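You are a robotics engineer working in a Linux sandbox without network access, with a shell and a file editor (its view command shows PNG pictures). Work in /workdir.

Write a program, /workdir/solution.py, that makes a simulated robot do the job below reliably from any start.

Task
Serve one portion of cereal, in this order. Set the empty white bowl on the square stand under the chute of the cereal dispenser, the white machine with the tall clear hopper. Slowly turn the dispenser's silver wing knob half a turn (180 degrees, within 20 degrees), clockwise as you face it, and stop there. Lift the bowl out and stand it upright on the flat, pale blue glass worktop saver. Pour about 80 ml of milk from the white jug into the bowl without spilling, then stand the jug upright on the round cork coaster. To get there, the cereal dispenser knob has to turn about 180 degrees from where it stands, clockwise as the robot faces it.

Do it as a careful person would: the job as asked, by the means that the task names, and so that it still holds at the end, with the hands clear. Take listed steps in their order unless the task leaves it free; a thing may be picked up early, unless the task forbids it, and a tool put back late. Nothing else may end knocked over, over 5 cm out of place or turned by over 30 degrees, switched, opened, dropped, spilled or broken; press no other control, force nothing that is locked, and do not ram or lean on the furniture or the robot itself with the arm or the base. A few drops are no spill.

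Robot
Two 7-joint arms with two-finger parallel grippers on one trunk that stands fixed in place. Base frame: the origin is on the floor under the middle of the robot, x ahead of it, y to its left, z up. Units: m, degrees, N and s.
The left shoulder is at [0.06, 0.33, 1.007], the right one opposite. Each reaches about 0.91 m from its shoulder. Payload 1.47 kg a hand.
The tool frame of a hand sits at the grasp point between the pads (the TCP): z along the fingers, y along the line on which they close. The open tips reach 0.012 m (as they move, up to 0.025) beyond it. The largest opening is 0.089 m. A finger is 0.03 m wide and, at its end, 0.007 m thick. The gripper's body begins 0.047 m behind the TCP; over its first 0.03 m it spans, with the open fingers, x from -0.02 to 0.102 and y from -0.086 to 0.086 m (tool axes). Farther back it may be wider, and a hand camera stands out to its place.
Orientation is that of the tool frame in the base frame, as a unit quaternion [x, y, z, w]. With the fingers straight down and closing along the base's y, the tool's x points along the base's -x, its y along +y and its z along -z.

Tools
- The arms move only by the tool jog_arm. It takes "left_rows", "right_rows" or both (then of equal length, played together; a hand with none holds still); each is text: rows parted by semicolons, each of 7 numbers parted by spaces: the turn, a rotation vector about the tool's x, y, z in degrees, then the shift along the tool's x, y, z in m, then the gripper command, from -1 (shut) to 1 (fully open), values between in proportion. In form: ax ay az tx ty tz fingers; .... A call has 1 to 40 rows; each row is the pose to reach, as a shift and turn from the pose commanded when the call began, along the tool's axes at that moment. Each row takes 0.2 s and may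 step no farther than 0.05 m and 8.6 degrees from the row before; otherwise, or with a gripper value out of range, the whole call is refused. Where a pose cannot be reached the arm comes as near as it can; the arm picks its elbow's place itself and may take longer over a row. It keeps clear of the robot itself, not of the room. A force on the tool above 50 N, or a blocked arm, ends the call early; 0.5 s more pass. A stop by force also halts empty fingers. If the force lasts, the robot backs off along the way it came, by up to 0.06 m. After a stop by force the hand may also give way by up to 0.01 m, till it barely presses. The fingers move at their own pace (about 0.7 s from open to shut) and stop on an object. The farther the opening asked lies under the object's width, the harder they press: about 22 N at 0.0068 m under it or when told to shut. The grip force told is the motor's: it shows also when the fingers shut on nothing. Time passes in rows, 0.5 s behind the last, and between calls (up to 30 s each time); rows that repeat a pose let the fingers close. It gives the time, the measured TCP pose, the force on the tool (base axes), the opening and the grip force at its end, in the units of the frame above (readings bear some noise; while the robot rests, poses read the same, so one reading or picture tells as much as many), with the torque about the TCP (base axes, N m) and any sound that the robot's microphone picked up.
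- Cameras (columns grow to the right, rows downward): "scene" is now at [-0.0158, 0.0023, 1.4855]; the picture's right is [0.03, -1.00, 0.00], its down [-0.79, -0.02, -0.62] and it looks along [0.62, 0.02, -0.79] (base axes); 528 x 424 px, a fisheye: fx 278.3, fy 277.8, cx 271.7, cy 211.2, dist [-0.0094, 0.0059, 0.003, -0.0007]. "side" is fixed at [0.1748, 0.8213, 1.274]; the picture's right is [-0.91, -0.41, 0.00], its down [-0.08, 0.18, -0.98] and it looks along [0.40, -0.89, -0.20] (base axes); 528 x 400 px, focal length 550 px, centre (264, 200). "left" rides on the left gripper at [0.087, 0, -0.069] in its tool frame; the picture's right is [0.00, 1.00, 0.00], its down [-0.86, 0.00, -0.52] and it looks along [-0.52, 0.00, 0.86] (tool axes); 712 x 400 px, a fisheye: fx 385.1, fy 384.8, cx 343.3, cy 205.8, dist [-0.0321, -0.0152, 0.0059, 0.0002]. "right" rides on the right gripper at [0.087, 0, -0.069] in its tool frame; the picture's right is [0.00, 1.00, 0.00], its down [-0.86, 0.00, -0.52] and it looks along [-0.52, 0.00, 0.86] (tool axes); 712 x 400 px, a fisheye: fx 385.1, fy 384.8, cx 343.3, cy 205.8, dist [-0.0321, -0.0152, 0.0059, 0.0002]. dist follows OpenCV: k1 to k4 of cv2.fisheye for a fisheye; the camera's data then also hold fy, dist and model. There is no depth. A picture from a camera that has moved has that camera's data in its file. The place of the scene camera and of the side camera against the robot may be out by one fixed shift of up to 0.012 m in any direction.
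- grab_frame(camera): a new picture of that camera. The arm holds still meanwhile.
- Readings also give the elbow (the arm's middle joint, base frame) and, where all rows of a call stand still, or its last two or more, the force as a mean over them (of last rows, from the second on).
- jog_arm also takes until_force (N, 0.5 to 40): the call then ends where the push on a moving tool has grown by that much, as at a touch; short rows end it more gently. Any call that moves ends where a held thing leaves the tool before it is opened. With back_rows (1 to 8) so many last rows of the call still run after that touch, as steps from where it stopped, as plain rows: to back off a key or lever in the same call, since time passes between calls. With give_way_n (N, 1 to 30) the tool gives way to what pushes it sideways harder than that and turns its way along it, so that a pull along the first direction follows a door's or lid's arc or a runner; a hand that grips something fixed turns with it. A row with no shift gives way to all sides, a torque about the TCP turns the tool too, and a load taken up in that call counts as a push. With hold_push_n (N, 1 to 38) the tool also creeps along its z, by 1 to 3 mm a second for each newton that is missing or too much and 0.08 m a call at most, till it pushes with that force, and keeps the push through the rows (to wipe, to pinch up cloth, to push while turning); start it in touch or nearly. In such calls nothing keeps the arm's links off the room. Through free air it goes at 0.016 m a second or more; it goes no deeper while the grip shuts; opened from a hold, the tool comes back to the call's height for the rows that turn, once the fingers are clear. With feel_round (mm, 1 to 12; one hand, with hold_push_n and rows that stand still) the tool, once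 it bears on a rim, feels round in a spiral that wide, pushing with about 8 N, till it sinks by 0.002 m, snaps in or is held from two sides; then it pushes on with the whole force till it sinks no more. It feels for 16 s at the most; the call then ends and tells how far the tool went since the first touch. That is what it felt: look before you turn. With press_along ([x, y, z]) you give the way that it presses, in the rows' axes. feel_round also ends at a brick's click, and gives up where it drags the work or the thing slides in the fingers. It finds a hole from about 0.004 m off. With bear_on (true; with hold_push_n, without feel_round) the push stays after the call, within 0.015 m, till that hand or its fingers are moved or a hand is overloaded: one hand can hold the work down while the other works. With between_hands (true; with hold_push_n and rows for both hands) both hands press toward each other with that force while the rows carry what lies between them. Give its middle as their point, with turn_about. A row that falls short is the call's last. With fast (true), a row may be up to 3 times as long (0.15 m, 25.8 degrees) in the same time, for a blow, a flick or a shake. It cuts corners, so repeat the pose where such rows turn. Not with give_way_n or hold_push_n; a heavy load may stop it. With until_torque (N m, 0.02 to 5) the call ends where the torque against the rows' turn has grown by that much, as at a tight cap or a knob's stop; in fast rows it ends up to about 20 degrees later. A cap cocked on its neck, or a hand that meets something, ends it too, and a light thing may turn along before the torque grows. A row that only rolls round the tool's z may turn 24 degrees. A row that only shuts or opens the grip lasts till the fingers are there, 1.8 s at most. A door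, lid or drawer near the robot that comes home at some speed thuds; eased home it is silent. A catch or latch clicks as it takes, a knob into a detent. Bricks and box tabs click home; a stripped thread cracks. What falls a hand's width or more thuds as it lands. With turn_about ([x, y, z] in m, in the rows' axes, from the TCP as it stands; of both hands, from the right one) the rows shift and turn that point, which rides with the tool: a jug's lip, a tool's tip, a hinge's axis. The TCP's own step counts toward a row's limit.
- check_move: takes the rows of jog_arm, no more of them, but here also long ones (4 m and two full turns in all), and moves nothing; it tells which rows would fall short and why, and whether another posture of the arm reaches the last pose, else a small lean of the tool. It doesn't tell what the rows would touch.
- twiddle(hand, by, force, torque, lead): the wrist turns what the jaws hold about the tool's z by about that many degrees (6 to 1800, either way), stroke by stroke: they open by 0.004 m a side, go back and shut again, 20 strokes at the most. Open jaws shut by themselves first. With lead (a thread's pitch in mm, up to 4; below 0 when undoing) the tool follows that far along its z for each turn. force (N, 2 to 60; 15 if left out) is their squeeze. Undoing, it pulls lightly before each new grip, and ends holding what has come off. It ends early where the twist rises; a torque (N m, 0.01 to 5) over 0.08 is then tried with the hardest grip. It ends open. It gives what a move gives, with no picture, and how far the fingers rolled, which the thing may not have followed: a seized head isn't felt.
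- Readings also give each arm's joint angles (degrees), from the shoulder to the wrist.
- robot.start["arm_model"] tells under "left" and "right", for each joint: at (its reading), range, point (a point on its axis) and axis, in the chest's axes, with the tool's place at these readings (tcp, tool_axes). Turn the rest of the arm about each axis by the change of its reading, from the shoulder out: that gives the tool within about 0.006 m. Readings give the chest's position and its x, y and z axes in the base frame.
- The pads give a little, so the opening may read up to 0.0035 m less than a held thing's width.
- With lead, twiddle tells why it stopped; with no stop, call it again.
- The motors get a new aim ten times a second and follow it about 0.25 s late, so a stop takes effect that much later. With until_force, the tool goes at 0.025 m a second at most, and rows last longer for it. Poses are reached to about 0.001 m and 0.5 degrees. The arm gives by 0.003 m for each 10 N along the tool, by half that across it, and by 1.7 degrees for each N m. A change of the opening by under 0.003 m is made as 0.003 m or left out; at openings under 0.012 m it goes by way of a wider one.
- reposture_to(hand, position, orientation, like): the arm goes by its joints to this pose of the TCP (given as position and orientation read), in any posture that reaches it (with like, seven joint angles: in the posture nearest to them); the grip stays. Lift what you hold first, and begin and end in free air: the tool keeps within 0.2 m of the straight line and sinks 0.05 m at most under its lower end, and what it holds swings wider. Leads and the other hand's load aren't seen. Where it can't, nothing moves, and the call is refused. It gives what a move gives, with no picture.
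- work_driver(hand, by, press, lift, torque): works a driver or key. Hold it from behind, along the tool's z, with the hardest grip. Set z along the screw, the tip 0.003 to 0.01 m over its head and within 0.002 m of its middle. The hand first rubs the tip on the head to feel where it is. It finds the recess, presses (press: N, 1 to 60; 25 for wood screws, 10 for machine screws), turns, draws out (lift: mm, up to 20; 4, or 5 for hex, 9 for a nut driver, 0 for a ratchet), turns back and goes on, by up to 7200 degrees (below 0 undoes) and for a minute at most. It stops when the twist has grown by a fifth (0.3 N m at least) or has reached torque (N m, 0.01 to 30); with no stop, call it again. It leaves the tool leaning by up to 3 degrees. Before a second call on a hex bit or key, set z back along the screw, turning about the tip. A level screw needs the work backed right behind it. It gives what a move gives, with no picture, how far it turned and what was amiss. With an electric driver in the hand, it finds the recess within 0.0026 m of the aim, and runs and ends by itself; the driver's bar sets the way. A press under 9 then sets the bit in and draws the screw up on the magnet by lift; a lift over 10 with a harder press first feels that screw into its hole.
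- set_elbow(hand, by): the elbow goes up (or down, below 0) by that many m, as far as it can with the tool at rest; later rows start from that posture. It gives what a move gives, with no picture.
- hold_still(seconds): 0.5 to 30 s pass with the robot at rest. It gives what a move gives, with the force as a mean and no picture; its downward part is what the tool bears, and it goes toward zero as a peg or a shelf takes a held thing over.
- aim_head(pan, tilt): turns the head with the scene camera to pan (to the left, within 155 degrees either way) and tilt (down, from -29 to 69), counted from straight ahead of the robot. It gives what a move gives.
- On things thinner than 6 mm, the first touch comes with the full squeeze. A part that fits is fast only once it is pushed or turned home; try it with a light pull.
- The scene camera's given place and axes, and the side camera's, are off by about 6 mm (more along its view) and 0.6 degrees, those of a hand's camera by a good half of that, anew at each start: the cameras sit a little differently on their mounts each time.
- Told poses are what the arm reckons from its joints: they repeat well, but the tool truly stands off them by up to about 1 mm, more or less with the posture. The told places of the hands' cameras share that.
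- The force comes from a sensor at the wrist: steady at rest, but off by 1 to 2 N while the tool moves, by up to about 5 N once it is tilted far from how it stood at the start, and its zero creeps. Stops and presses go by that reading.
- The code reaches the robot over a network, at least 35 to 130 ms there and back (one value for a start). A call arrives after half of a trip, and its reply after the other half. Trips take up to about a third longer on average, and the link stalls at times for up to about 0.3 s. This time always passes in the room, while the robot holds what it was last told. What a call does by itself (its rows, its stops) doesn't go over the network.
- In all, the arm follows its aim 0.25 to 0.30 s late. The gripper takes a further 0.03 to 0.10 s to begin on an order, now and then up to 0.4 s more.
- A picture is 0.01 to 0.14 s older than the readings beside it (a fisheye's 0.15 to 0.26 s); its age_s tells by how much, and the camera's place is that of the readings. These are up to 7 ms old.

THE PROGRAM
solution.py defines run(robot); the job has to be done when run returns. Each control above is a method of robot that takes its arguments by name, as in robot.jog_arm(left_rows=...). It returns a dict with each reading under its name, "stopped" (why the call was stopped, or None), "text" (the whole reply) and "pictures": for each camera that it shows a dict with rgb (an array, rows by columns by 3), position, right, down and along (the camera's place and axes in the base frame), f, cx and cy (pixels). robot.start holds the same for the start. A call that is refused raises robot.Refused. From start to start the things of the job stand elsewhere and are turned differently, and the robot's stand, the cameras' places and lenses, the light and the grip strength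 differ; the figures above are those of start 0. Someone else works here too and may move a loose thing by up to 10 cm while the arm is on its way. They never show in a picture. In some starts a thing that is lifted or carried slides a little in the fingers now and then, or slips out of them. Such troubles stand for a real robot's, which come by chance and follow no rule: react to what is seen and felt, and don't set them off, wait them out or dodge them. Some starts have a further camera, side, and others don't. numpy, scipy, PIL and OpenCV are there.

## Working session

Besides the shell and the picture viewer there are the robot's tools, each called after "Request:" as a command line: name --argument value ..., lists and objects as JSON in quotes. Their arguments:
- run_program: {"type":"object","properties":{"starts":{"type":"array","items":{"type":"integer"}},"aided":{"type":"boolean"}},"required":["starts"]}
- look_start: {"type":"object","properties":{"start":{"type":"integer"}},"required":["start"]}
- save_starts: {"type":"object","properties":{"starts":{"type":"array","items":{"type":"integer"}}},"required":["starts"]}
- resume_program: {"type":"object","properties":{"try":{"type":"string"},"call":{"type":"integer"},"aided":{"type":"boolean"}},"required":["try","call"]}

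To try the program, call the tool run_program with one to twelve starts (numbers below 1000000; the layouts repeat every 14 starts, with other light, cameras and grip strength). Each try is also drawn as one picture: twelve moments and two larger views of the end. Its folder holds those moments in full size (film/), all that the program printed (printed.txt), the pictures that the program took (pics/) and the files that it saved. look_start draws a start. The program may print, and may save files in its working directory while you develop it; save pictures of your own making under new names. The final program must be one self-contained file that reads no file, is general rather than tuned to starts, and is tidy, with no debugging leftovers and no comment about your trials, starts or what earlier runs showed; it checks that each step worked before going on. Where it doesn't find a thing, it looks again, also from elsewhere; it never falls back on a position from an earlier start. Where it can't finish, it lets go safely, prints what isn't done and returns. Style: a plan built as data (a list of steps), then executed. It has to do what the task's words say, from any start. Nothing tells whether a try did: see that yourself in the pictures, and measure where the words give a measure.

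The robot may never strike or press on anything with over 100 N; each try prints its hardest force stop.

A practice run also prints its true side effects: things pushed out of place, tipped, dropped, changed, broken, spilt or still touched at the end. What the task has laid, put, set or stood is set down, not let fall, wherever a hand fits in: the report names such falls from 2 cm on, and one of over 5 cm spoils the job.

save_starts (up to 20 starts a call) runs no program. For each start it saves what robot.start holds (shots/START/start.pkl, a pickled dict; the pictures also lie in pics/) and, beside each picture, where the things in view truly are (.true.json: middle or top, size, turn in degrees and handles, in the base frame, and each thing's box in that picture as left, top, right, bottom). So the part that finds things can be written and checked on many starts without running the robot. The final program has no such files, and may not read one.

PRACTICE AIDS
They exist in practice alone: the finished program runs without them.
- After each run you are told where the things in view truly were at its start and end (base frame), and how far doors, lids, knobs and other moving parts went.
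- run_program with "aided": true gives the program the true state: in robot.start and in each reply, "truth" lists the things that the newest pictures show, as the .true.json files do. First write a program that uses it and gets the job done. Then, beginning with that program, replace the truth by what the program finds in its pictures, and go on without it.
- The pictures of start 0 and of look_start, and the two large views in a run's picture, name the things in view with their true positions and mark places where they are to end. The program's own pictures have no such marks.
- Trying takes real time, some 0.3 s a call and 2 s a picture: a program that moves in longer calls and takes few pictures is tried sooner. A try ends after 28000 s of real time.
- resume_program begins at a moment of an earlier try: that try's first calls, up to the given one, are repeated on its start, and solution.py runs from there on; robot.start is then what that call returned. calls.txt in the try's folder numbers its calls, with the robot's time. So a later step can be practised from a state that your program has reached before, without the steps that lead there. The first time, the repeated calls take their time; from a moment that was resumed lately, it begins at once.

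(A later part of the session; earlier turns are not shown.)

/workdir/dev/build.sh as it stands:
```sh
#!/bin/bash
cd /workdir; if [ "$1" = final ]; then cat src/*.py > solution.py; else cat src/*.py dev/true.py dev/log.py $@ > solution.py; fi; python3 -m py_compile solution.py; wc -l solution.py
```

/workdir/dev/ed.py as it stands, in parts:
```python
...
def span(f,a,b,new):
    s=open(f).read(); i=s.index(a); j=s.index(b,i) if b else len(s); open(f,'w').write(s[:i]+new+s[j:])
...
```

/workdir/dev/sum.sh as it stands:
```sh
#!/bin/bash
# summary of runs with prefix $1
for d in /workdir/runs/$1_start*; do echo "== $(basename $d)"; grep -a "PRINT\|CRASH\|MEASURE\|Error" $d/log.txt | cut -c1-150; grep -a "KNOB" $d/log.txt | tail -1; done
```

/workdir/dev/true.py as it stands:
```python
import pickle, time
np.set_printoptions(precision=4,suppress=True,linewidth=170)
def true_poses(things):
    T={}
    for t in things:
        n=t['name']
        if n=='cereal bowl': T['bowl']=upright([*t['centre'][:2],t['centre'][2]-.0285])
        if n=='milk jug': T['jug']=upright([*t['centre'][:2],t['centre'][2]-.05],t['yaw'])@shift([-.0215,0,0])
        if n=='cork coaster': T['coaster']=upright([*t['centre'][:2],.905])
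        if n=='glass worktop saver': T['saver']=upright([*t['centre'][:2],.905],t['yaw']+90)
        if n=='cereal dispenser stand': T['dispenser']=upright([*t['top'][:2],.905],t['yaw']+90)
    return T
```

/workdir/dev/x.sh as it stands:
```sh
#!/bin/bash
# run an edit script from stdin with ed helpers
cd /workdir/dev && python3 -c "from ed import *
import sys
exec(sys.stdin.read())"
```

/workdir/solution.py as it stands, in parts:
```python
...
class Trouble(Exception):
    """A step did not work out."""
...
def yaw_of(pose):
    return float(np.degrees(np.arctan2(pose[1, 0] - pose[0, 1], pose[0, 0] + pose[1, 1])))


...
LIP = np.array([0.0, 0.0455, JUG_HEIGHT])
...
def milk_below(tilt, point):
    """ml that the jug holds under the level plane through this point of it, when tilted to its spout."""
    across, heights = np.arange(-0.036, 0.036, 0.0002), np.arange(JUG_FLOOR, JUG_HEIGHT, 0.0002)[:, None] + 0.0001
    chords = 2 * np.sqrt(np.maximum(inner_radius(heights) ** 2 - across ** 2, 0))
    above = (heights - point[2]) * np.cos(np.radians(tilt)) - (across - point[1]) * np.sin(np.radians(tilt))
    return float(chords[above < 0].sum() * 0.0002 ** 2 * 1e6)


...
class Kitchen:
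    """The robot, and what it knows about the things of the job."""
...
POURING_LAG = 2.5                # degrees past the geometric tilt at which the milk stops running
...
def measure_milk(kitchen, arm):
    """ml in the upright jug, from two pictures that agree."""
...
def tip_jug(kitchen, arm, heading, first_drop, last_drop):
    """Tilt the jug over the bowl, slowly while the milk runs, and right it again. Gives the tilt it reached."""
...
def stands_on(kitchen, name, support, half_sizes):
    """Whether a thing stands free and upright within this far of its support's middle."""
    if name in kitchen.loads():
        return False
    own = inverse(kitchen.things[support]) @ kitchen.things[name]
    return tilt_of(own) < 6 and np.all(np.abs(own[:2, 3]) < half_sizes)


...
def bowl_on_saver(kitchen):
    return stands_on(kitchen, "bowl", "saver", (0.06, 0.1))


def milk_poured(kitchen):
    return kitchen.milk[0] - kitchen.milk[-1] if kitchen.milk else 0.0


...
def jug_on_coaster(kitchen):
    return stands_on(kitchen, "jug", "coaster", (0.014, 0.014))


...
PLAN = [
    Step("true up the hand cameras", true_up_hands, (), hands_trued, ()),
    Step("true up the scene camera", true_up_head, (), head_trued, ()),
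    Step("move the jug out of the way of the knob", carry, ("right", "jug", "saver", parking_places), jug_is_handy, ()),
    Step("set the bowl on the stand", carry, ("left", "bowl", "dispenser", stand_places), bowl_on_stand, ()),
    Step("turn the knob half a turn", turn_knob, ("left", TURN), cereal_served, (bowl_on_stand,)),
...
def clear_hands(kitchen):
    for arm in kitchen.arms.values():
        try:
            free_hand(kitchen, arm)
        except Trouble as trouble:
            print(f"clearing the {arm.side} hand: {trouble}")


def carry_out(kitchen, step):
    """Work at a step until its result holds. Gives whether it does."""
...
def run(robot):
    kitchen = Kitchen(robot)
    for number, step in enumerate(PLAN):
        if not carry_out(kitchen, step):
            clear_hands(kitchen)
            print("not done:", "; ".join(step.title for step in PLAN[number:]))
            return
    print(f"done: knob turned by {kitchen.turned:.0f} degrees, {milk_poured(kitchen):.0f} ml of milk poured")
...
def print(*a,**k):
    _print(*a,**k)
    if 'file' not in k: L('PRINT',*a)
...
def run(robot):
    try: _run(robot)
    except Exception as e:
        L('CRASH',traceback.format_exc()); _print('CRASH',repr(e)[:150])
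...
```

```bash
cd /workdir; dev/x.sh <<'E'
sub(F,'''    """ml in the upright jug, from two pictures that agree."""''','''    """ml in the upright jug, from two pictures that agree; None if they do not show it."""''')
sub(F,'''            levels.append(level)
    raise Trouble("cannot see how much milk is in the jug")


def tilt_that_leaves(volume):
    tilts = np.arange(80, 19, -2.0)
    return float(np.interp(volume, [milk_below(tilt, LIP - 0.0035 * Y) for tilt in tilts], tilts))
''','''            levels.append(level)
    return None


def milk_left_at(tilt):
    return milk_below(tilt, LIP - 0.0035 * Y)


def tilt_that_leaves(volume):
    tilts = np.arange(80, 19, -2.0)
    return float(np.interp(volume, [milk_left_at(tilt) for tilt in tilts], tilts))
''')
sub(F,'''    kitchen.milk.append(measure_milk(kitchen, arm))
    lag = POURING_LAG
''','''    in_jug, lag = measure_milk(kitchen, arm), POURING_LAG
    if in_jug is None:
        raise Trouble("cannot see how much milk is in the jug")
    kitchen.milk.append(in_jug)
''')
sub(F,'''        first, last = (tilt_that_leaves(left) + lag for left in (kitchen.milk[-1], kitchen.milk[0] - volume + 1))
        reached = tip_jug(kitchen, arm, heading, first, last)
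        kitchen.milk.append(measure_milk(kitchen, arm))
        lag = np.clip(reached - tilt_that_leaves(kitchen.milk[-1]), 0, 7)
''','''        first, last = (tilt_that_leaves(left) + lag for left in (in_jug, kitchen.milk[0] - volume + 1))
        reached = tip_jug(kitchen, arm, heading, first, last)
        in_jug = measure_milk(kitchen, arm) or min(in_jug, milk_left_at(reached - lag))
        kitchen.milk.append(in_jug)
        lag = np.clip(reached - tilt_that_leaves(in_jug), 0, 7)
''')
sub(F,'''def jug_on_coaster(kitchen):
    return stands_on(kitchen, "jug", "coaster", (0.014, 0.014))
''','''def all_in_place(kitchen):
    return stands_on(kitchen, "jug", "coaster", (0.014, 0.014)) and bowl_on_saver(kitchen)
''')
sub(F,'''coaster_places), jug_on_coaster, (bowl_on_saver,)),''','''coaster_places), all_in_place, (bowl_on_saver,)),''')
sub(F,'''    return stands_on(kitchen, "jug", "saver", (0.125, 0.185)) and own[0, 3] < -0.02 and own[1, 3] < -0.09 and -30 < yaw_of(own) < 18
''','''    in_corner = own[0, 3] < -0.02 and own[1, 3] < -0.09
    return in_corner and -30 < yaw_of(own) < 18 and stands_on(kitchen, "jug", "saver", (0.125, 0.185))
''')
span(F,'def run(robot):',None,'''def run(robot):
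    kitchen, open_steps = Kitchen(robot), list(PLAN)
    try:
        while open_steps and carry_out(kitchen, open_steps[0]):
            open_steps.pop(0)
    finally:
        if open_steps:
            clear_hands(kitchen)
            print("not done:", "; ".join(step.title for step in open_steps))
        else:
            print(f"done: knob turned by {kitchen.turned:.0f} degrees, {milk_poured(kitchen):.0f} ml of milk poured")
''')
E
dev/build.sh final; python3 -m pyflakes solution.py 2>&1 | head; python3 - <<'E'
import ast,re
s=open('/workdir/solution.py').read()
t=ast.parse(s)
names=[]
for n in ast.walk(t):
    if isinstance(n,(ast.FunctionDef,ast.ClassDef)): names.append(n.name)
for n in t.body:
    if isinstance(n,ast.Assign):
        for x in ast.walk(n.targets[0]):
            if isinstance(x,ast.Name): names.append(x.id)
for n in names:
    if len(re.findall(r'\b'+n+r'\b',s))<2: print('unused',n)
print(max(len(l) for l in s.splitlines()), sum(len(l)>120 for l in s.splitlines()))
E
dev/build.sh
```

```text
1551 solution.py
python3.13: No module named pyflakes
unused run
125 13
1624 solution.py
```

Request:
run_program --starts '[100]'

```text
start 100: the program ran to its end; ended at 312 s after 161 calls; force stops 0; side effects: none; picture: runs/016_start100/film.png
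truly, at the start (base frame, m): cereal bowl middle [0.755, 0.336, 0.933], turned 89.0 degrees; cereal dispenser stand top [0.705, -0.03, 0.916], turned -90.0 degrees; cereal dispenser knob middle [0.662, -0.03, 1.064], turned to 0.0 degrees (shut 0.0, open 360.0); glass worktop saver middle [0.71, -0.38, 0.907], turned -88.0 degrees; milk jug middle [0.518, 0.029, 0.955], turned 19.0 degrees; cork coaster middle [0.505, -0.364, 0.908], turned 165.0 degrees; cereal dispenser middle [0.72, -0.03, 1.1], turned -90.0 degrees
truly, at the end (base frame, m): cereal bowl middle [0.7, -0.361, 0.938], turned 29.0 degrees; cereal dispenser stand top [0.704, -0.03, 0.916], turned -90.0 degrees; cereal dispenser knob middle [0.661, -0.03, 1.064], turned to 178.3 degrees (shut 0.0, open 360.0); glass worktop saver middle [0.71, -0.38, 0.907], turned -88.0 degrees; milk jug middle [0.531, -0.361, 0.961], turned 14.0 degrees; cork coaster middle [0.505, -0.364, 0.908], turned 165.0 degrees
truly, parts that move: cereal dispenser knob turns from 0 (shut) to 360 (open) degrees: 0 at the start, -0.1 to 179.8 on the way, 178.3 at the end; kettle switch turns from 0 (shut) to 14 (open) degrees: 0 at the start, 0 to 0 on the way, 0 at the end; kettle lid turns from 0 (shut) to 82 (open) degrees: -0 at the start, -0 to -0 on the way, -0 at the end; wall switch of the power bank socket turns from -12 (shut) to 12 (open) degrees: 12 at the start, 12 to 12 on the way, 12 at the end; second worktop socket switch turns from -7 (shut) to 7 (open) degrees: 7 at the start, 7 to 7 on the way, 7 at the end; worktop socket switch turns from -7 (shut) to 7 (open) degrees: -7 at the start, -7 to -7 on the way, -7 at the end; swing bin flap turns from -65 (shut) to 65 (open) degrees: 0 at the start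, 0 to 0 on the way, 0 at the end
done: knob turned by 180 degrees, 81 ml of milk poured
```

View /workdir/runs/016_start100/film.png

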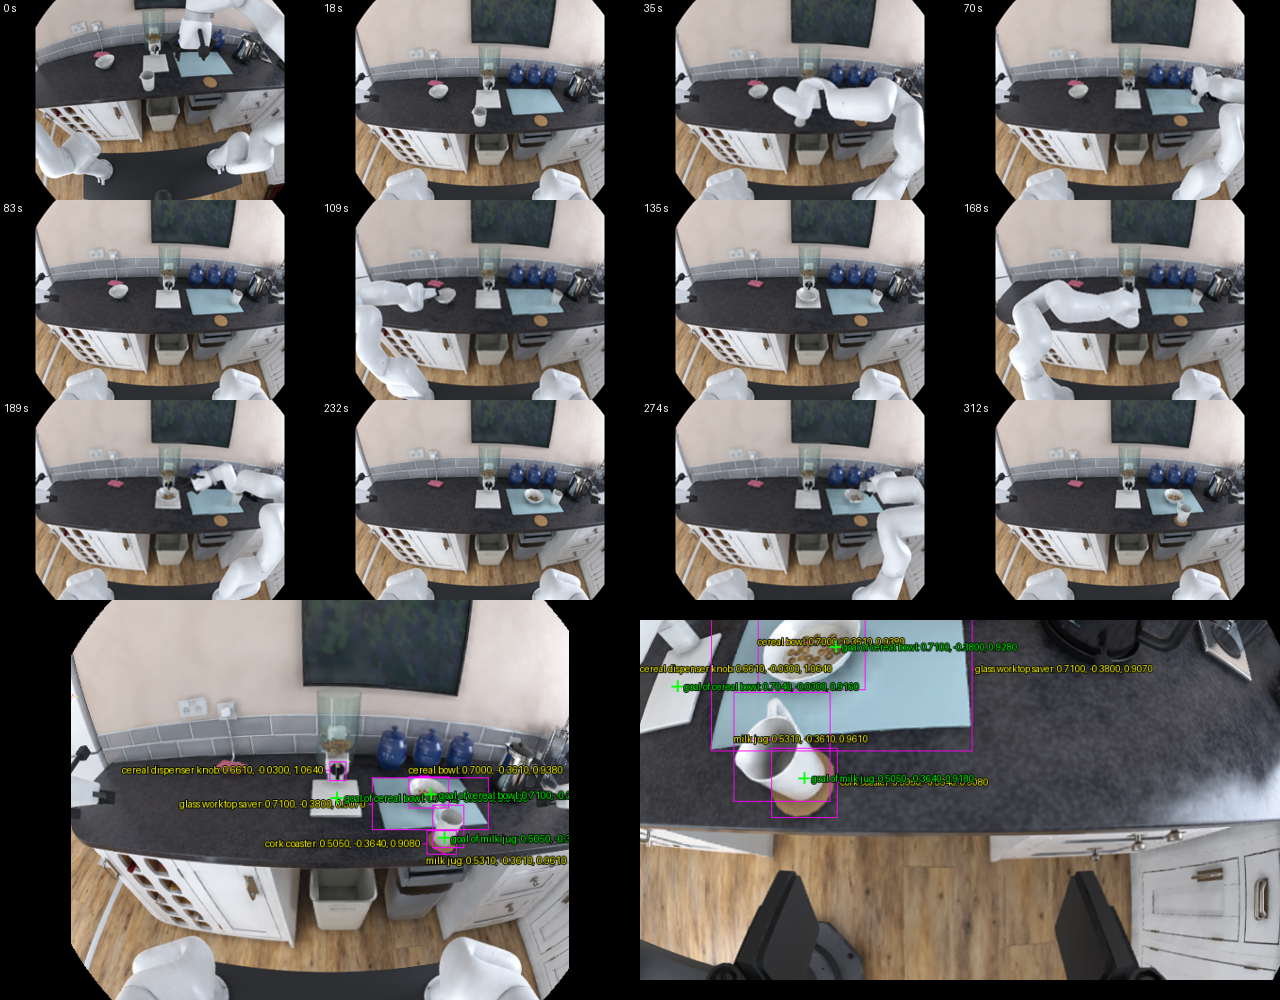

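```bash
cd /workdir; dev/sum.sh 016; ls runs/016_start100 runs/016_start100/film
```

```text
== 016_start100
[263] MEASURE_MILK 145.8713338018002 
[284] MEASURE_MILK 64.41456218114158 
[312] PRINT done: knob turned by 180 degrees, 81 ml of milk poured
runs/016_start100:
calls.txt
film
film.png
log.txt
pics
printed.txt
solution.py
views.pkl

runs/016_start100/film:
00_0s.png
01_18s.png
02_35s.png
03_70s.png
04_83s.png
05_109s.png
06_135s.png
07_168s.png
08_189s.png
09_232s.png
10_274s.png
11_312s.png
```

Request:
run_program --starts '[101,102,103,104,105,106,107,108,109,110,111,112]'

```text
start 101: the program ran to its end; ended at 312 s after 159 calls; force stops 0; side effects: none; picture: runs/017_start101/film.png
truly, at the start (base frame, m): cereal bowl middle [0.675, 0.434, 0.933], turned -34.0 degrees; cereal dispenser stand top [0.705, 0.07, 0.916], turned -90.0 degrees; cereal dispenser knob middle [0.662, 0.07, 1.064], turned to 0.0 degrees (shut 0.0, open 360.0); glass worktop saver middle [0.71, -0.28, 0.907], turned -88.0 degrees; milk jug middle [0.537, 0.124, 0.955], turned 45.0 degrees; cork coaster middle [0.5, -0.303, 0.908], turned -8.0 degrees
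truly, at the end (base frame, m): cereal bowl middle [0.699, -0.259, 0.938], turned -84.0 degrees; cereal dispenser stand top [0.705, 0.07, 0.916], turned -90.0 degrees; cereal dispenser knob middle [0.662, 0.07, 1.064], turned to 180.3 degrees (shut 0.0, open 360.0); glass worktop saver middle [0.71, -0.28, 0.907], turned -88.0 degrees; milk jug middle [0.523, -0.293, 0.961], turned 29.0 degrees; cork coaster middle [0.5, -0.303, 0.908], turned -8.0 degrees; kettle switch middle [0.671, -0.68, 0.943], turned to 0.0 degrees (shut 0.0, open 14.0)
truly, parts that move: cereal dispenser knob turns from 0 (shut) to 360 (open) degrees: 0 at the start, 0 to 180.3 on the way, 180.3 at the end; kettle switch turns from 0 (shut) to 14 (open) degrees: 0 at the start, 0 to 0 on the way, 0 at the end; kettle lid turns from 0 (shut) to 82 (open) degrees: -0 at the start, -0 to -0 on the way, -0 at the end; wall switch of the power bank socket turns from -12 (shut) to 12 (open) degrees: 12 at the start, 12 to 12 on the way, 12 at the end; second worktop socket switch turns from -7 (shut) to 7 (open) degrees: 7 at the start, 7 to 7 on the way, 7 at the end; swing bin flap turns from -65 (shut) to 65 (open) degrees: 0 at the start, 0 to 0 on the way, 0 at the end
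done: knob turned by 180 degrees, 80 ml of milk poured

start 102: the program ran to its end; ended at 324 s after 159 calls; force stops 0; side effects: none; picture: runs/017_start102/film.png
truly, at the start (base frame, m): cereal bowl middle [0.595, 0.432, 0.933], turned 130.0 degrees; cereal dispenser stand top [0.705, 0.07, 0.916], turned -90.0 degrees; cereal dispenser knob middle [0.662, 0.07, 1.064], turned to 0.0 degrees (shut 0.0, open 360.0); glass worktop saver middle [0.71, -0.28, 0.907], turned -88.0 degrees; milk jug middle [0.513, -0.004, 0.955], turned -3.0 degrees; cork coaster middle [0.494, -0.266, 0.908], turned -178.0 degrees
truly, at the end (base frame, m): cereal bowl middle [0.698, -0.26, 0.938], turned 100.0 degrees; cereal dispenser stand top [0.705, 0.07, 0.916], turned -90.0 degrees; cereal dispenser knob middle [0.661, 0.07, 1.064], turned to 180.7 degrees (shut 0.0, open 360.0); glass worktop saver middle [0.71, -0.28, 0.907], turned -88.0 degrees; milk jug middle [0.51, -0.252, 0.961], turned 44.0 degrees; cork coaster middle [0.494, -0.266, 0.908], turned -178.0 degrees; kettle switch middle [0.671, -0.68, 0.943], turned to 0.0 degrees (shut 0.0, open 14.0)
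truly, parts that move: cereal dispenser knob turns from 0 (shut) to 360 (open) degrees: 0 at the start, 0 to 180.8 on the way, 180.7 at the end; kettle switch turns from 0 (shut) to 14 (open) degrees: 0 at the start, 0 to 0 on the way, 0 at the end; kettle lid turns from 0 (shut) to 82 (open) degrees: -0 at the start, -0 to -0 on the way, -0 at the end; swing bin flap turns from -65 (shut) to 65 (open) degrees: 0 at the start, 0 to 0 on the way, 0 at the end
done: knob turned by 180 degrees, 82 ml of milk poured

start 103: the program ran to its end; ended at 400 s after 210 calls; force stops 0; side effects: none; picture: runs/017_start103/film.png
truly, at the start (base frame, m): cereal bowl middle [0.732, 0.309, 0.933], turned 157.0 degrees; cereal dispenser stand top [0.705, 0.02, 0.916], turned -90.0 degrees; cereal dispenser knob middle [0.662, 0.02, 1.064], turned to 0.0 degrees (shut 0.0, open 360.0); glass worktop saver middle [0.71, -0.33, 0.907], turned -88.0 degrees; milk jug middle [0.545, 0.03, 0.955], turned 175.0 degrees; cork coaster middle [0.479, -0.269, 0.908], turned 99.0 degrees
truly, at the end (base frame, m): cereal bowl middle [0.701, -0.31, 0.938], turned 71.0 degrees; cereal dispenser stand top [0.704, 0.021, 0.916], turned -90.0 degrees; cereal dispenser knob middle [0.66, 0.021, 1.064], turned to 178.7 degrees (shut 0.0, open 360.0); glass worktop saver middle [0.71, -0.33, 0.907], turned -88.0 degrees; milk jug middle [0.498, -0.259, 0.961], turned 31.0 degrees; cork coaster middle [0.479, -0.269, 0.908], turned 99.0 degrees; kettle switch middle [0.671, -0.73, 0.943], turned to 0.0 degrees (shut 0.0, open 14.0)
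truly, parts that move: cereal dispenser knob turns from 0 (shut) to 360 (open) degrees: 0 at the start, -1.1 to 178.8 on the way, 178.7 at the end; kettle switch turns from 0 (shut) to 14 (open) degrees: 0 at the start, 0 to 0 on the way, 0 at the end; kettle lid turns from 0 (shut) to 82 (open) degrees: -0 at the start, -0 to -0 on the way, -0 at the end; wall switch of the power bank socket turns from -12 (shut) to 12 (open) degrees: 12 at the start, 12 to 12 on the way, 12 at the end; second worktop socket switch turns from -7 (shut) to 7 (open) degrees: 7 at the start, 7 to 7 on the way, 7 at the end; swing bin flap turns from -65 (shut) to 65 (open) degrees: 0 at the start, 0 to 0 on the way, 0 at the end
stand the jug on the coaster: the jug rests on something
done: knob turned by 180 degrees, 79 ml of milk poured

start 104: the program ran to its end; ended at 307 s after 156 calls; force stops 0; side effects: none; picture: runs/017_start104/film.png
truly, at the start (base frame, m): cereal bowl middle [0.58, 0.35, 0.933], turned -86.0 degrees; cereal dispenser stand top [0.705, -0.03, 0.916], turned -90.0 degrees; cereal dispenser knob middle [0.662, -0.03, 1.064], turned to 0.0 degrees (shut 0.0, open 360.0); glass worktop saver middle [0.71, -0.38, 0.907], turned -88.0 degrees; milk jug middle [0.511, 0.009, 0.955], turned -26.0 degrees; cork coaster middle [0.488, -0.372, 0.908], turned 28.0 degrees; cereal dispenser middle [0.72, -0.03, 1.1], turned -90.0 degrees
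truly, at the end (base frame, m): cereal bowl middle [0.699, -0.361, 0.938], turned -137.0 degrees; cereal dispenser stand top [0.705, -0.03, 0.916], turned -90.0 degrees; cereal dispenser knob middle [0.661, -0.03, 1.064], turned to 181.4 degrees (shut 0.0, open 360.0); glass worktop saver middle [0.71, -0.38, 0.907], turned -88.0 degrees; milk jug middle [0.51, -0.372, 0.961], turned 0.0 degrees; cork coaster middle [0.488, -0.372, 0.908], turned 28.0 degrees
truly, parts that move: cereal dispenser knob turns from 0 (shut) to 360 (open) degrees: 0 at the start, 0 to 181.4 on the way, 181.4 at the end; kettle switch turns from 0 (shut) to 14 (open) degrees: 0 at the start, 0 to 0 on the way, 0 at the end; kettle lid turns from 0 (shut) to 82 (open) degrees: -0 at the start, -0 to -0 on the way, -0 at the end; swing bin flap turns from -65 (shut) to 65 (open) degrees: 0 at the start, 0 to 0 on the way, 0 at the end
done: knob turned by 180 degrees, 78 ml of milk poured

start 105: the program ran to its end; ended at 304 s after 158 calls; force stops 0; side effects: none; picture: runs/017_start105/film.png
truly, at the start (base frame, m): cereal bowl middle [0.636, 0.49, 0.933], turned 114.0 degrees; cereal dispenser stand top [0.755, 0.07, 0.916], turned -90.0 degrees; cereal dispenser knob middle [0.712, 0.07, 1.064], turned to 0.0 degrees (shut 0.0, open 360.0); glass worktop saver middle [0.76, -0.28, 0.907], turned -88.0 degrees; milk jug middle [0.59, 0.095, 0.955], turned 95.0 degrees; cork coaster middle [0.54, -0.305, 0.908], turned 10.0 degrees
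truly, at the end (base frame, m): cereal bowl middle [0.748, -0.26, 0.938], turned 45.0 degrees; cereal dispenser stand top [0.755, 0.069, 0.916], turned -90.0 degrees; cereal dispenser knob middle [0.712, 0.069, 1.064], turned to 179.8 degrees (shut 0.0, open 360.0); glass worktop saver middle [0.76, -0.28, 0.907], turned -88.0 degrees; milk jug middle [0.561, -0.296, 0.961], turned 30.0 degrees; cork coaster middle [0.54, -0.305, 0.908], turned 10.0 degrees
truly, parts that move: cereal dispenser knob turns from 0 (shut) to 360 (open) degrees: 0 at the start, 0 to 179.9 on the way, 179.8 at the end; kettle lid turns from 0 (shut) to 82 (open) degrees: -0 at the start, -0 to -0 on the way, -0 at the end; kettle switch turns from 0 (shut) to 14 (open) degrees: 0 at the start, 0 to 0 on the way, 0 at the end; swing bin flap turns from -65 (shut) to 65 (open) degrees: 0 at the start, 0 to 0 on the way, 0 at the end
done: knob turned by 180 degrees, 80 ml of milk poured

start 106: the program ran to its end; ended at 309 s after 160 calls; force stops 0; side effects: none; picture: runs/017_start106/film.png
truly, at the start (base frame, m): cereal bowl middle [0.551, 0.327, 0.933], turned 8.0 degrees; cereal dispenser stand top [0.705, 0.07, 0.916], turned -90.0 degrees; cereal dispenser knob middle [0.662, 0.07, 1.064], turned to 0.0 degrees (shut 0.0, open 360.0); glass worktop saver middle [0.71, -0.28, 0.907], turned -88.0 degrees; milk jug middle [0.48, 0.049, 0.955], turned 103.0 degrees; cork coaster middle [0.5, -0.17, 0.908], turned -90.0 degrees
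truly, at the end (base frame, m): cereal bowl middle [0.698, -0.26, 0.938], turned -35.0 degrees; cereal dispenser stand top [0.703, 0.07, 0.916], turned -90.0 degrees; cereal dispenser knob middle [0.659, 0.07, 1.064], turned to 180.0 degrees (shut 0.0, open 360.0); glass worktop saver middle [0.71, -0.28, 0.907], turned -88.0 degrees; milk jug middle [0.517, -0.156, 0.961], turned 42.0 degrees; cork coaster middle [0.5, -0.17, 0.908], turned -90.0 degrees; kettle switch middle [0.671, -0.68, 0.943], turned to 0.0 degrees (shut 0.0, open 14.0)
truly, parts that move: cereal dispenser knob turns from 0 (shut) to 360 (open) degrees: 0 at the start, 0 to 180.1 on the way, 180 at the end; kettle switch turns from 0 (shut) to 14 (open) degrees: 0 at the start, 0 to 0 on the way, 0 at the end; kettle lid turns from 0 (shut) to 82 (open) degrees: -0 at the start, -0 to -0 on the way, -0 at the end; swing bin flap turns from -65 (shut) to 65 (open) degrees: 0 at the start, 0 to 0 on the way, 0 at the end
done: knob turned by 180 degrees, 82 ml of milk poured

start 107: the program ran to its end; ended at 320 s after 158 calls; force stops 0; side effects: none; picture: runs/017_start107/film.png
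truly, at the start (base frame, m): cereal bowl middle [0.59, 0.238, 0.933], turned 158.0 degrees; cereal dispenser stand top [0.705, 0.02, 0.916], turned -90.0 degrees; cereal dispenser knob middle [0.662, 0.02, 1.064], turned to 0.0 degrees (shut 0.0, open 360.0); glass worktop saver middle [0.71, -0.33, 0.907], turned -88.0 degrees; milk jug middle [0.522, -0.004, 0.955], turned 96.0 degrees; cork coaster middle [0.5, -0.22, 0.908], turned -90.0 degrees; cereal dispenser middle [0.72, 0.02, 1.1], turned -90.0 degrees
truly, at the end (base frame, m): cereal bowl middle [0.701, -0.309, 0.938], turned 107.0 degrees; cereal dispenser stand top [0.704, 0.02, 0.916], turned -90.0 degrees; cereal dispenser knob middle [0.661, 0.02, 1.064], turned to 179.7 degrees (shut 0.0, open 360.0); glass worktop saver middle [0.71, -0.33, 0.907], turned -88.0 degrees; milk jug middle [0.523, -0.211, 0.961], turned 30.0 degrees; cork coaster middle [0.5, -0.22, 0.908], turned -90.0 degrees; kettle switch middle [0.671, -0.73, 0.943], turned to 0.0 degrees (shut 0.0, open 14.0)
truly, parts that move: cereal dispenser knob turns from 0 (shut) to 360 (open) degrees: 0 at the start, 0 to 179.8 on the way, 179.7 at the end; kettle switch turns from 0 (shut) to 14 (open) degrees: 0 at the start, 0 to 0 on the way, 0 at the end; kettle lid turns from 0 (shut) to 82 (open) degrees: -0 at the start, -0 to -0 on the way, -0 at the end; swing bin flap turns from -65 (shut) to 65 (open) degrees: 0 at the start, 0 to 0 on the way, 0 at the end
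done: knob turned by 180 degrees, 79 ml of milk poured

start 108: the program ran to its end; ended at 364 s after 185 calls; force stops 0; side effects: none; picture: runs/017_start108/film.png
truly, at the start (base frame, m): cereal bowl middle [0.696, 0.445, 0.933], turned -10.0 degrees; cereal dispenser stand top [0.705, 0.07, 0.916], turned -90.0 degrees; cereal dispenser knob middle [0.662, 0.07, 1.064], turned to 0.0 degrees (shut 0.0, open 360.0); glass worktop saver middle [0.71, -0.28, 0.907], turned -88.0 degrees; milk jug middle [0.523, 0.106, 0.955], turned -94.0 degrees; cork coaster middle [0.5, -0.17, 0.908], turned -90.0 degrees
truly, at the end (base frame, m): cereal bowl middle [0.699, -0.259, 0.938], turned -59.0 degrees; cereal dispenser stand top [0.705, 0.07, 0.916], turned -90.0 degrees; cereal dispenser knob middle [0.662, 0.07, 1.064], turned to 180.0 degrees (shut 0.0, open 360.0); glass worktop saver middle [0.71, -0.28, 0.907], turned -88.0 degrees; milk jug middle [0.518, -0.155, 0.961], turned 44.0 degrees; cork coaster middle [0.5, -0.17, 0.908], turned -90.0 degrees; kettle switch middle [0.671, -0.68, 0.943], turned to 0.0 degrees (shut 0.0, open 14.0)
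truly, parts that move: cereal dispenser knob turns from 0 (shut) to 360 (open) degrees: 0 at the start, 0 to 180 on the way, 180 at the end; kettle switch turns from 0 (shut) to 14 (open) degrees: 0 at the start, 0 to 0 on the way, 0 at the end; kettle lid turns from 0 (shut) to 82 (open) degrees: -0 at the start, -0 to -0 on the way, -0 at the end; swing bin flap turns from -65 (shut) to 65 (open) degrees: 0 at the start, 0 to 0 on the way, 0 at the end; wall switch of the power bank socket turns from -12 (shut) to 12 (open) degrees: 12 at the start, 12 to 12 on the way, 12 at the end; second worktop socket switch turns from -7 (shut) to 7 (open) degrees: 7 at the start, 7 to 7 on the way, 7 at the end; worktop socket switch turns from -7 (shut) to 7 (open) degrees: -7 at the start, -7 to -7 on the way, -7 at the end
done: knob turned by 180 degrees, 82 ml of milk poured

start 109: the program ran to its end; ended at 342 s after 179 calls; force stops 0; side effects: none; picture: runs/017_start109/film.png
truly, at the start (base frame, m): cereal bowl middle [0.743, 0.404, 0.933], turned -4.0 degrees; cereal dispenser stand top [0.755, 0.12, 0.916], turned -90.0 degrees; cereal dispenser knob middle [0.712, 0.12, 1.064], turned to 0.0 degrees (shut 0.0, open 360.0); glass worktop saver middle [0.76, -0.23, 0.907], turned -88.0 degrees; milk jug middle [0.575, 0.106, 0.955], turned 10.0 degrees; cork coaster middle [0.55, -0.12, 0.908], turned -90.0 degrees
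truly, at the end (base frame, m): cereal bowl middle [0.75, -0.21, 0.938], turned -30.0 degrees; cereal dispenser stand top [0.755, 0.12, 0.916], turned -90.0 degrees; cereal dispenser knob middle [0.711, 0.12, 1.064], turned to 180.1 degrees (shut 0.0, open 360.0); glass worktop saver middle [0.76, -0.23, 0.907], turned -88.0 degrees; milk jug middle [0.567, -0.106, 0.961], turned 44.0 degrees; cork coaster middle [0.55, -0.12, 0.908], turned -90.0 degrees
truly, parts that move: cereal dispenser knob turns from 0 (shut) to 360 (open) degrees: 0 at the start, 0 to 180.4 on the way, 180.1 at the end; kettle switch turns from 0 (shut) to 14 (open) degrees: 0 at the start, 0 to 0 on the way, 0 at the end; kettle lid turns from 0 (shut) to 82 (open) degrees: -0 at the start, -0 to -0 on the way, -0 at the end; wall switch of the power bank socket turns from -12 (shut) to 12 (open) degrees: 12 at the start, 12 to 12 on the way, 12 at the end; swing bin flap turns from -65 (shut) to 65 (open) degrees: 0 at the start, 0 to 0 on the way, 0 at the end
stand the bowl on the saver: the bowl rests on something
done: knob turned by 180 degrees, 81 ml of milk poured

start 110: the program ran to its end; ended at 324 s after 158 calls; force stops 0; side effects: none; picture: runs/017_start110/film.png
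truly, at the start (base frame, m): cereal bowl middle [0.567, 0.27, 0.933], turned -132.0 degrees; cereal dispenser stand top [0.705, -0.03, 0.916], turned -90.0 degrees; cereal dispenser knob middle [0.662, -0.03, 1.064], turned to 0.0 degrees (shut 0.0, open 360.0); glass worktop saver middle [0.71, -0.38, 0.907], turned -88.0 degrees; milk jug middle [0.493, -0.1, 0.955], turned 85.0 degrees; cork coaster middle [0.502, -0.251, 0.908], turned 99.0 degrees; cereal dispenser middle [0.72, -0.03, 1.1], turned -90.0 degrees
truly, at the end (base frame, m): cereal bowl middle [0.698, -0.359, 0.938], turned 177.0 degrees; cereal dispenser stand top [0.703, -0.03, 0.916], turned -90.0 degrees; cereal dispenser knob middle [0.66, -0.03, 1.064], turned to 179.9 degrees (shut 0.0, open 360.0); glass worktop saver middle [0.71, -0.38, 0.907], turned -88.0 degrees; milk jug middle [0.521, -0.235, 0.961], turned 45.0 degrees; cork coaster middle [0.502, -0.251, 0.908], turned 99.0 degrees
truly, parts that move: cereal dispenser knob turns from 0 (shut) to 360 (open) degrees: 0 at the start, 0 to 180.1 on the way, 179.9 at the end; kettle lid turns from 0 (shut) to 82 (open) degrees: -0 at the start, -0 to -0 on the way, -0 at the end; swing bin flap turns from -65 (shut) to 65 (open) degrees: 0 at the start, 0 to 0 on the way, 0 at the end; kettle switch turns from 0 (shut) to 14 (open) degrees: 0 at the start, 0 to 0 on the way, 0 at the end
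done: knob turned by 180 degrees, 84 ml of milk poured

start 111: the program ran to its end; ended at 366 s after 187 calls; force stops 0; side effects: none; picture: runs/017_start111/film.png
truly, at the start (base frame, m): cereal bowl middle [0.613, 0.451, 0.933], turned -161.0 degrees; cereal dispenser stand top [0.755, 0.07, 0.916], turned -90.0 degrees; cereal dispenser knob middle [0.712, 0.07, 1.064], turned to 0.0 degrees (shut 0.0, open 360.0); glass worktop saver middle [0.76, -0.28, 0.907], turned -88.0 degrees; milk jug middle [0.546, 0.042, 0.955], turned -110.0 degrees; cork coaster middle [0.555, -0.218, 0.908], turned 14.0 degrees
truly, at the end (base frame, m): cereal bowl middle [0.749, -0.261, 0.938], turned 167.0 degrees; cereal dispenser stand top [0.755, 0.071, 0.916], turned -90.0 degrees; cereal dispenser knob middle [0.711, 0.071, 1.064], turned to 179.7 degrees (shut 0.0, open 360.0); glass worktop saver middle [0.76, -0.28, 0.907], turned -88.0 degrees; milk jug middle [0.573, -0.208, 0.961], turned 28.0 degrees; cork coaster middle [0.555, -0.218, 0.908], turned 14.0 degrees
truly, parts that move: cereal dispenser knob turns from 0 (shut) to 360 (open) degrees: 0 at the start, 0 to 179.7 on the way, 179.7 at the end; kettle switch turns from 0 (shut) to 14 (open) degrees: 0 at the start, 0 to 0 on the way, 0 at the end; kettle lid turns from 0 (shut) to 82 (open) degrees: -0 at the start, -0 to -0 on the way, -0 at the end; swing bin flap turns from -65 (shut) to 65 (open) degrees: 0 at the start, 0 to 0 on the way, 0 at the end
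done: knob turned by 180 degrees, 79 ml of milk poured

start 112: the program ran to its end; ended at 315 s after 160 calls; force stops 0; side effects: none; picture: runs/017_start112/film.png
truly, at the start (base frame, m): cereal bowl middle [0.741, 0.258, 0.933], turned -176.0 degrees; cereal dispenser stand top [0.705, 0.02, 0.916], turned -90.0 degrees; cereal dispenser knob middle [0.662, 0.02, 1.064], turned to 0.0 degrees (shut 0.0, open 360.0); glass worktop saver middle [0.71, -0.33, 0.907], turned -88.0 degrees; milk jug middle [0.523, 0.021, 0.955], turned -39.0 degrees; cork coaster middle [0.485, -0.222, 0.908], turned -111.0 degrees; cereal dispenser middle [0.72, 0.02, 1.1], turned -90.0 degrees
truly, at the end (base frame, m): cereal bowl middle [0.698, -0.309, 0.938], turned 138.0 degrees; cereal dispenser stand top [0.704, 0.02, 0.916], turned -90.0 degrees; cereal dispenser knob middle [0.66, 0.02, 1.064], turned to 180.2 degrees (shut 0.0, open 360.0); glass worktop saver middle [0.71, -0.33, 0.907], turned -88.0 degrees; milk jug middle [0.505, -0.209, 0.961], turned 30.0 degrees; cork coaster middle [0.485, -0.222, 0.908], turned -111.0 degrees; kettle switch middle [0.671, -0.73, 0.943], turned to 0.0 degrees (shut 0.0, open 14.0)
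truly, parts that move: cereal dispenser knob turns from 0 (shut) to 360 (open) degrees: 0 at the start, 0 to 180.2 on the way, 180.2 at the end; kettle switch turns from 0 (shut) to 14 (open) degrees: 0 at the start, 0 to 0 on the way, 0 at the end; kettle lid turns from 0 (shut) to 82 (open) degrees: -0 at the start, -0 to -0 on the way, -0 at the end; wall switch of the power bank socket turns from -12 (shut) to 12 (open) degrees: 12 at the start, 12 to 12 on the way, 12 at the end; swing bin flap turns from -65 (shut) to 65 (open) degrees: 0 at the start, 0 to 0 on the way, 0 at the end
done: knob turned by 180 degrees, 82 ml of milk poured
```

```bash
cd /workdir; dev/sum.sh 017 | cut -c1-90 | paste -sd' ' | sed 's/== /\n/g' | cut -c1-260; echo; grep -a -B14 -A14 "rests on" runs/017_start103/log.txt | cut -c1-190; echo ......; grep -a -B14 -A14 "rests on" runs/017_start109/log.txt | cut -c1-190
```

```text
017_start101 [263] MEASURE_MILK 121.8654267138056  [284] MEASURE_MILK 41.526380989468365  [312] PRINT done: knob turned by 180 degrees, 80 ml of milk poured 
017_start102 [272] MEASURE_MILK 122.50554830881501  [294] MEASURE_MILK 40.94867845107494  [324] PRINT done: knob turned by 180 degrees, 82 ml of milk poured 
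017_start103 [305] MEASURE_MILK 134.7592039195831  [326] MEASURE_MILK 55.528229346391  [341] PRINT stand the jug on the coaster: the jug rests on something [400] PRINT done: knob turned by 180 degrees, 79 ml of milk poured 
017_start104 [258] MEASURE_MILK 138.66477739097203  [278] MEASURE_MILK 60.25492902062799  [307] PRINT done: knob turned by 180 degrees, 78 ml of milk poured 
017_start105 [253] MEASURE_MILK 116.76156066309302  [275] MEASURE_MILK 36.917332602669745  [304] PRINT done: knob turned by 180 degrees, 80 ml of milk poured 
017_start106 [251] MEASURE_MILK 149.16606909915302  [272] MEASURE_MILK 67.39989893431442  [309] PRINT done: knob turned by 180 degrees, 82 ml of milk poured 
017_start107 [262] MEASURE_MILK 121.8654267138056  [283] MEASURE_MILK 42.68311123496103  [320] PRINT done: knob turned by 180 degrees, 79 ml of milk poured 
017_start108 [307] MEASURE_MILK 159.79253766854958  [328] MEASURE_MILK 78.24344605443129  [364] PRINT done: knob turned by 180 degrees, 82 ml of milk poured 
017_start109 [192] PRINT stand the bowl on the saver: the bowl rests on something [285] MEASURE_MILK 156.4586124039142  [306] MEASURE_MILK 75.21598821644837  [342] PRINT done: knob turned by 180 degrees, 81 ml of milk poured 
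017_start110 [265] MEASURE_MILK 128.2878704470405  [287] MEASURE_MILK 44.42149662813621  [324] PRINT done: knob turned by 180 degrees, 84 ml of milk poured 
017_start111 [314] MEASURE_MILK 149.8265716454972  [335] MEASURE_MILK 70.99780531923892  [366] PRINT done: knob turned by 180 degrees, 79 ml of milk poured 
017_start112 [264] MEASURE_MILK 165.82553405731338  [284] MEASURE_MILK 83.72204617672945  [315] PRINT done: knob turned by 180 degrees, 82 ml of milk poured

[326] MEASURE_MILK 55.528229346391 
[326] STEP pour the milk True
[326]  #172 right hold jug 0.82/0.75 best 0.82 n1  borne 2.2 tilt 0.1 true None grip [-3.0, -2.0, 56.0]
[326]  #172 right spot coaster False sup0.06 seen0.20 n9  [0.477, -0.265, 0.905]
[326]  #173 scene spot saver True sup0.98 seen0.70 n1  [0.713, -0.331, 0.904]
[326]  #173 scene spot dispenser True sup0.98 seen1.00 n1  [0.704, 0.019, 0.906]
[326]  #173 scene spot coaster True sup0.96 seen1.00 n1  [0.477, -0.265, 0.905]
[326]  #173 scene spot bowl True sup0.92 seen0.79 n1  [0.701, -0.311, 0.909]
[326] WAY right jug c10 g2.0 eNone (44,14,up)>(74,15,up) yaw30 q[-17, 28, -15, 102, 94, 73, -127]
[333]    #174 jog r [0.588, -0.455, 0.98] q [-20, 12, -18, 124, 89, 76, -134] F [0.3, -2.3, -1.9] w 0.0699  
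[333]  #175 right hold jug 0.90/0.76 best 0.90 n1  borne 2.0 tilt 0.2 true None grip [-3.0, -3.0, 56.0]
[337]    #176 jog r [0.542, -0.417, 0.98] q [-21, 12, -18, 124, 77, 88, -136] F [0.4, -1.9, -1.8] w 0.0699  
[337]  #177 right hold jug 0.88/0.76 best 0.88 n1  borne 1.9 tilt 0.2 true None grip [-3.0, -2.0, 56.0]
[341]    #178 jog r [0.495, -0.377, 0.98] q [-21, 12, -18, 123, 67, 97, -140] F [1.0, -1.7, -0.8] w 0.0699  
[341] PRINT stand the jug on the coaster: the jug rests on something
[343]    #180 jog r [0.496, -0.376, 0.961] q [-21, 14, -17, 123, 67, 96, -142] F [1.7, -1.3, 1.1] w 0.0699 stopped in row 9 (right hand): the force on the tool changed by as much as was aske
[344]    #181 jog r [0.495, -0.378, 0.961] q [-21, 14, -17, 123, 67, 96, -142] F [1.1, -1.5, 1.5] w 0.0888  
[347]    #182 jog r [0.473, -0.452, 0.981] q [-28, 18, -21, 114, 62, 106, -142] F [1.1, -1.3, 1.6] w 0.0888  
[350]    #183 jog r [0.456, -0.507, 1.065] q [-34, 17, -23, 102, 61, 118, -134] F [1.2, -1.6, 1.4] w 0.0888  
[351]    #184 rep r [0.415, -0.519, 1.111] q [-29, -14, -22, 117, 41, 88, -92] F [0.3, -1.2, 1.1] w 0.0888  
[353]    #185 rep r [0.36, -0.55, 1.2] q [-31, -45, -15, 131, 22, 60, -50] F [-0.5, -1.7, -0.8] w 0.0888  
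[353]  #186 scene spot saver True sup0.98 seen0.73 n2  [0.713, -0.331, 0.904]
[353]  #186 scene spot dispenser True sup0.98 seen1.00 n1  [0.704, 0.019, 0.906]
[353]  #186 scene spot coaster True sup0.96 seen1.00 n1  [0.477, -0.265, 0.905]
[353]  #186 scene spot bowl True sup0.92 seen0.79 n1  [0.701, -0.311, 0.909]
[353]  #186 scene spot jug True sup0.96 seen0.87 n1  [0.495, -0.37, 0.905]
[353] WAY right jug c7 g0.0 eNone (72,70,up)>(72,70,up) yaw30 q[2, -11, -21, 107, 16, 83, -93]
[356]    #187 jog r [0.36, -0.55, 1.2] q [-31, -45, -15, 131, 22, 60, -50] F [-0.5, -1.8, -0.8] w 0.0888  
[358]    #188 rep r [0.482, -0.413, 1.104] q [2, -11, -22, 107, 16, 83, -93] F [0.3, -0.5, 0.9] w 0.0888  
......
[180]    #91 jog r [0.684, 0.063, 0.996] q [15, 38, 9, 76, 57, 53, -128] F [0.3, -0.3, 0.1] w 0.023  
[180]  #92 right spot bowl True sup0.99 seen0.45 n1  [0.756, 0.122, 0.917]
[180]  #92 right spot dispenser True sup0.97 seen0.36 n1  [0.755, 0.121, 0.906]
[184]    #93 jog r [0.689, 0.104, 0.967] q [19, 44, 10, 70, 56, 49, -126] F [0.1, -0.4, 0.2] w 0.023  
[185]    #94 jog r [0.69, 0.103, 0.968] q [19, 44, 10, 70, 56, 49, -126] F [0.6, -0.7, 1.3] w 0.0086  
[186]    #95 jog r [0.69, 0.104, 0.975] q [19, 44, 10, 69, 55, 50, -125] F [0.2, -0.2, -2.4] w 0.0086  
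[186]  #96 right hold bowl 0.87/0.33 best 0.87 n1  borne 2.6 tilt 1.5 true None grip [68.0, 1.0, 47.0]
[186]  #96 right spot saver False sup0.16 seen0.04 n9  [0.76, -0.23, 0.905]
[186]  #97 scene spot saver False sup0.94 seen0.20 n9  [0.76, -0.23, 0.905]
[186]  #97 scene spot dispenser True sup0.95 seen0.50 n1  [0.755, 0.121, 0.906]
[186]  #97 scene spot coaster True sup0.87 seen1.00 n1  [0.552, -0.121, 0.905]
[186]  #97 scene spot jug False sup0.70 seen0.42 n22  [0.683, -0.385, 0.91]
[186] WAY right bowl c26 g0.0 eNone (84,35,up)>(49,34,up) yaw162 q[19, 44, 10, 69, 55, 50, -125]
[192]    #98 jog r [0.688, 0.07, 0.974] q [15, 40, 11, 75, 57, 50, -130] F [-0.1, -0.5, -1.0] w 0.0104 stopped in row 10 (right hand): the force on the tool changed by as much as was asked; 
[192] PRINT stand the bowl on the saver: the bowl rests on something
[194]    #100 jog r [0.688, 0.068, 0.968] q [14, 40, 12, 77, 59, 49, -133] F [0.2, -0.4, -1.8] w 0.0086 stopped in row 5 (right hand): the force on the tool changed by as much as was asked; 
[195]    #101 jog r [0.688, 0.069, 0.968] q [14, 40, 12, 77, 59, 49, -133] F [0.2, -0.3, -0.1] w 0.023  
[197]    #102 jog r [0.683, 0.028, 0.995] q [10, 35, 12, 82, 59, 53, -134] F [0.0, -0.4, 0.0] w 0.023  
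[199]    #103 jog r [0.677, -0.023, 1.065] q [5, 28, 10, 82, 57, 61, -130] F [0.1, -0.1, -0.1] w 0.023  
[202]    #104 rep r [0.359, -0.55, 1.2] q [-31, -45, -15, 132, 23, 60, -50] F [-0.1, -0.4, -0.1] w 0.023  
[202]  #105 scene spot saver True sup0.99 seen0.88 n14  [0.76, -0.23, 0.905]
[202]  #105 scene spot dispenser True sup0.96 seen0.66 n1  [0.755, 0.121, 0.906]
[202]  #105 scene spot coaster True sup0.87 seen1.00 n1  [0.552, -0.121, 0.905]
[202]  #105 scene spot bowl True sup0.94 seen0.57 n1  [0.758, 0.09, 0.916]
[202]  #105 scene spot jug True sup0.90 seen0.86 n1  [0.684, -0.385, 0.91]
[202] WAY right bowl c18 g0.0 eNone (64,35,up)>(51,35,up) yaw162 q[20, 16, 5, 99, 63, 35, -118]
[205]    #106 jog r [0.36, -0.55, 1.2] q [-31, -45, -15, 132, 23, 60, -50] F [-0.2, -0.3, 0.3] w 0.023  
[207]    #107 rep r [0.65, 0.016, 1.065] q [19, 16, 6, 100, 62, 34, -117] F [-0.2, 0.0, -0.3] w 0.023  
[207]  #108 right spot bowl True sup0.99 seen0.56 n1  [0.755, 0.093, 0.916]
```

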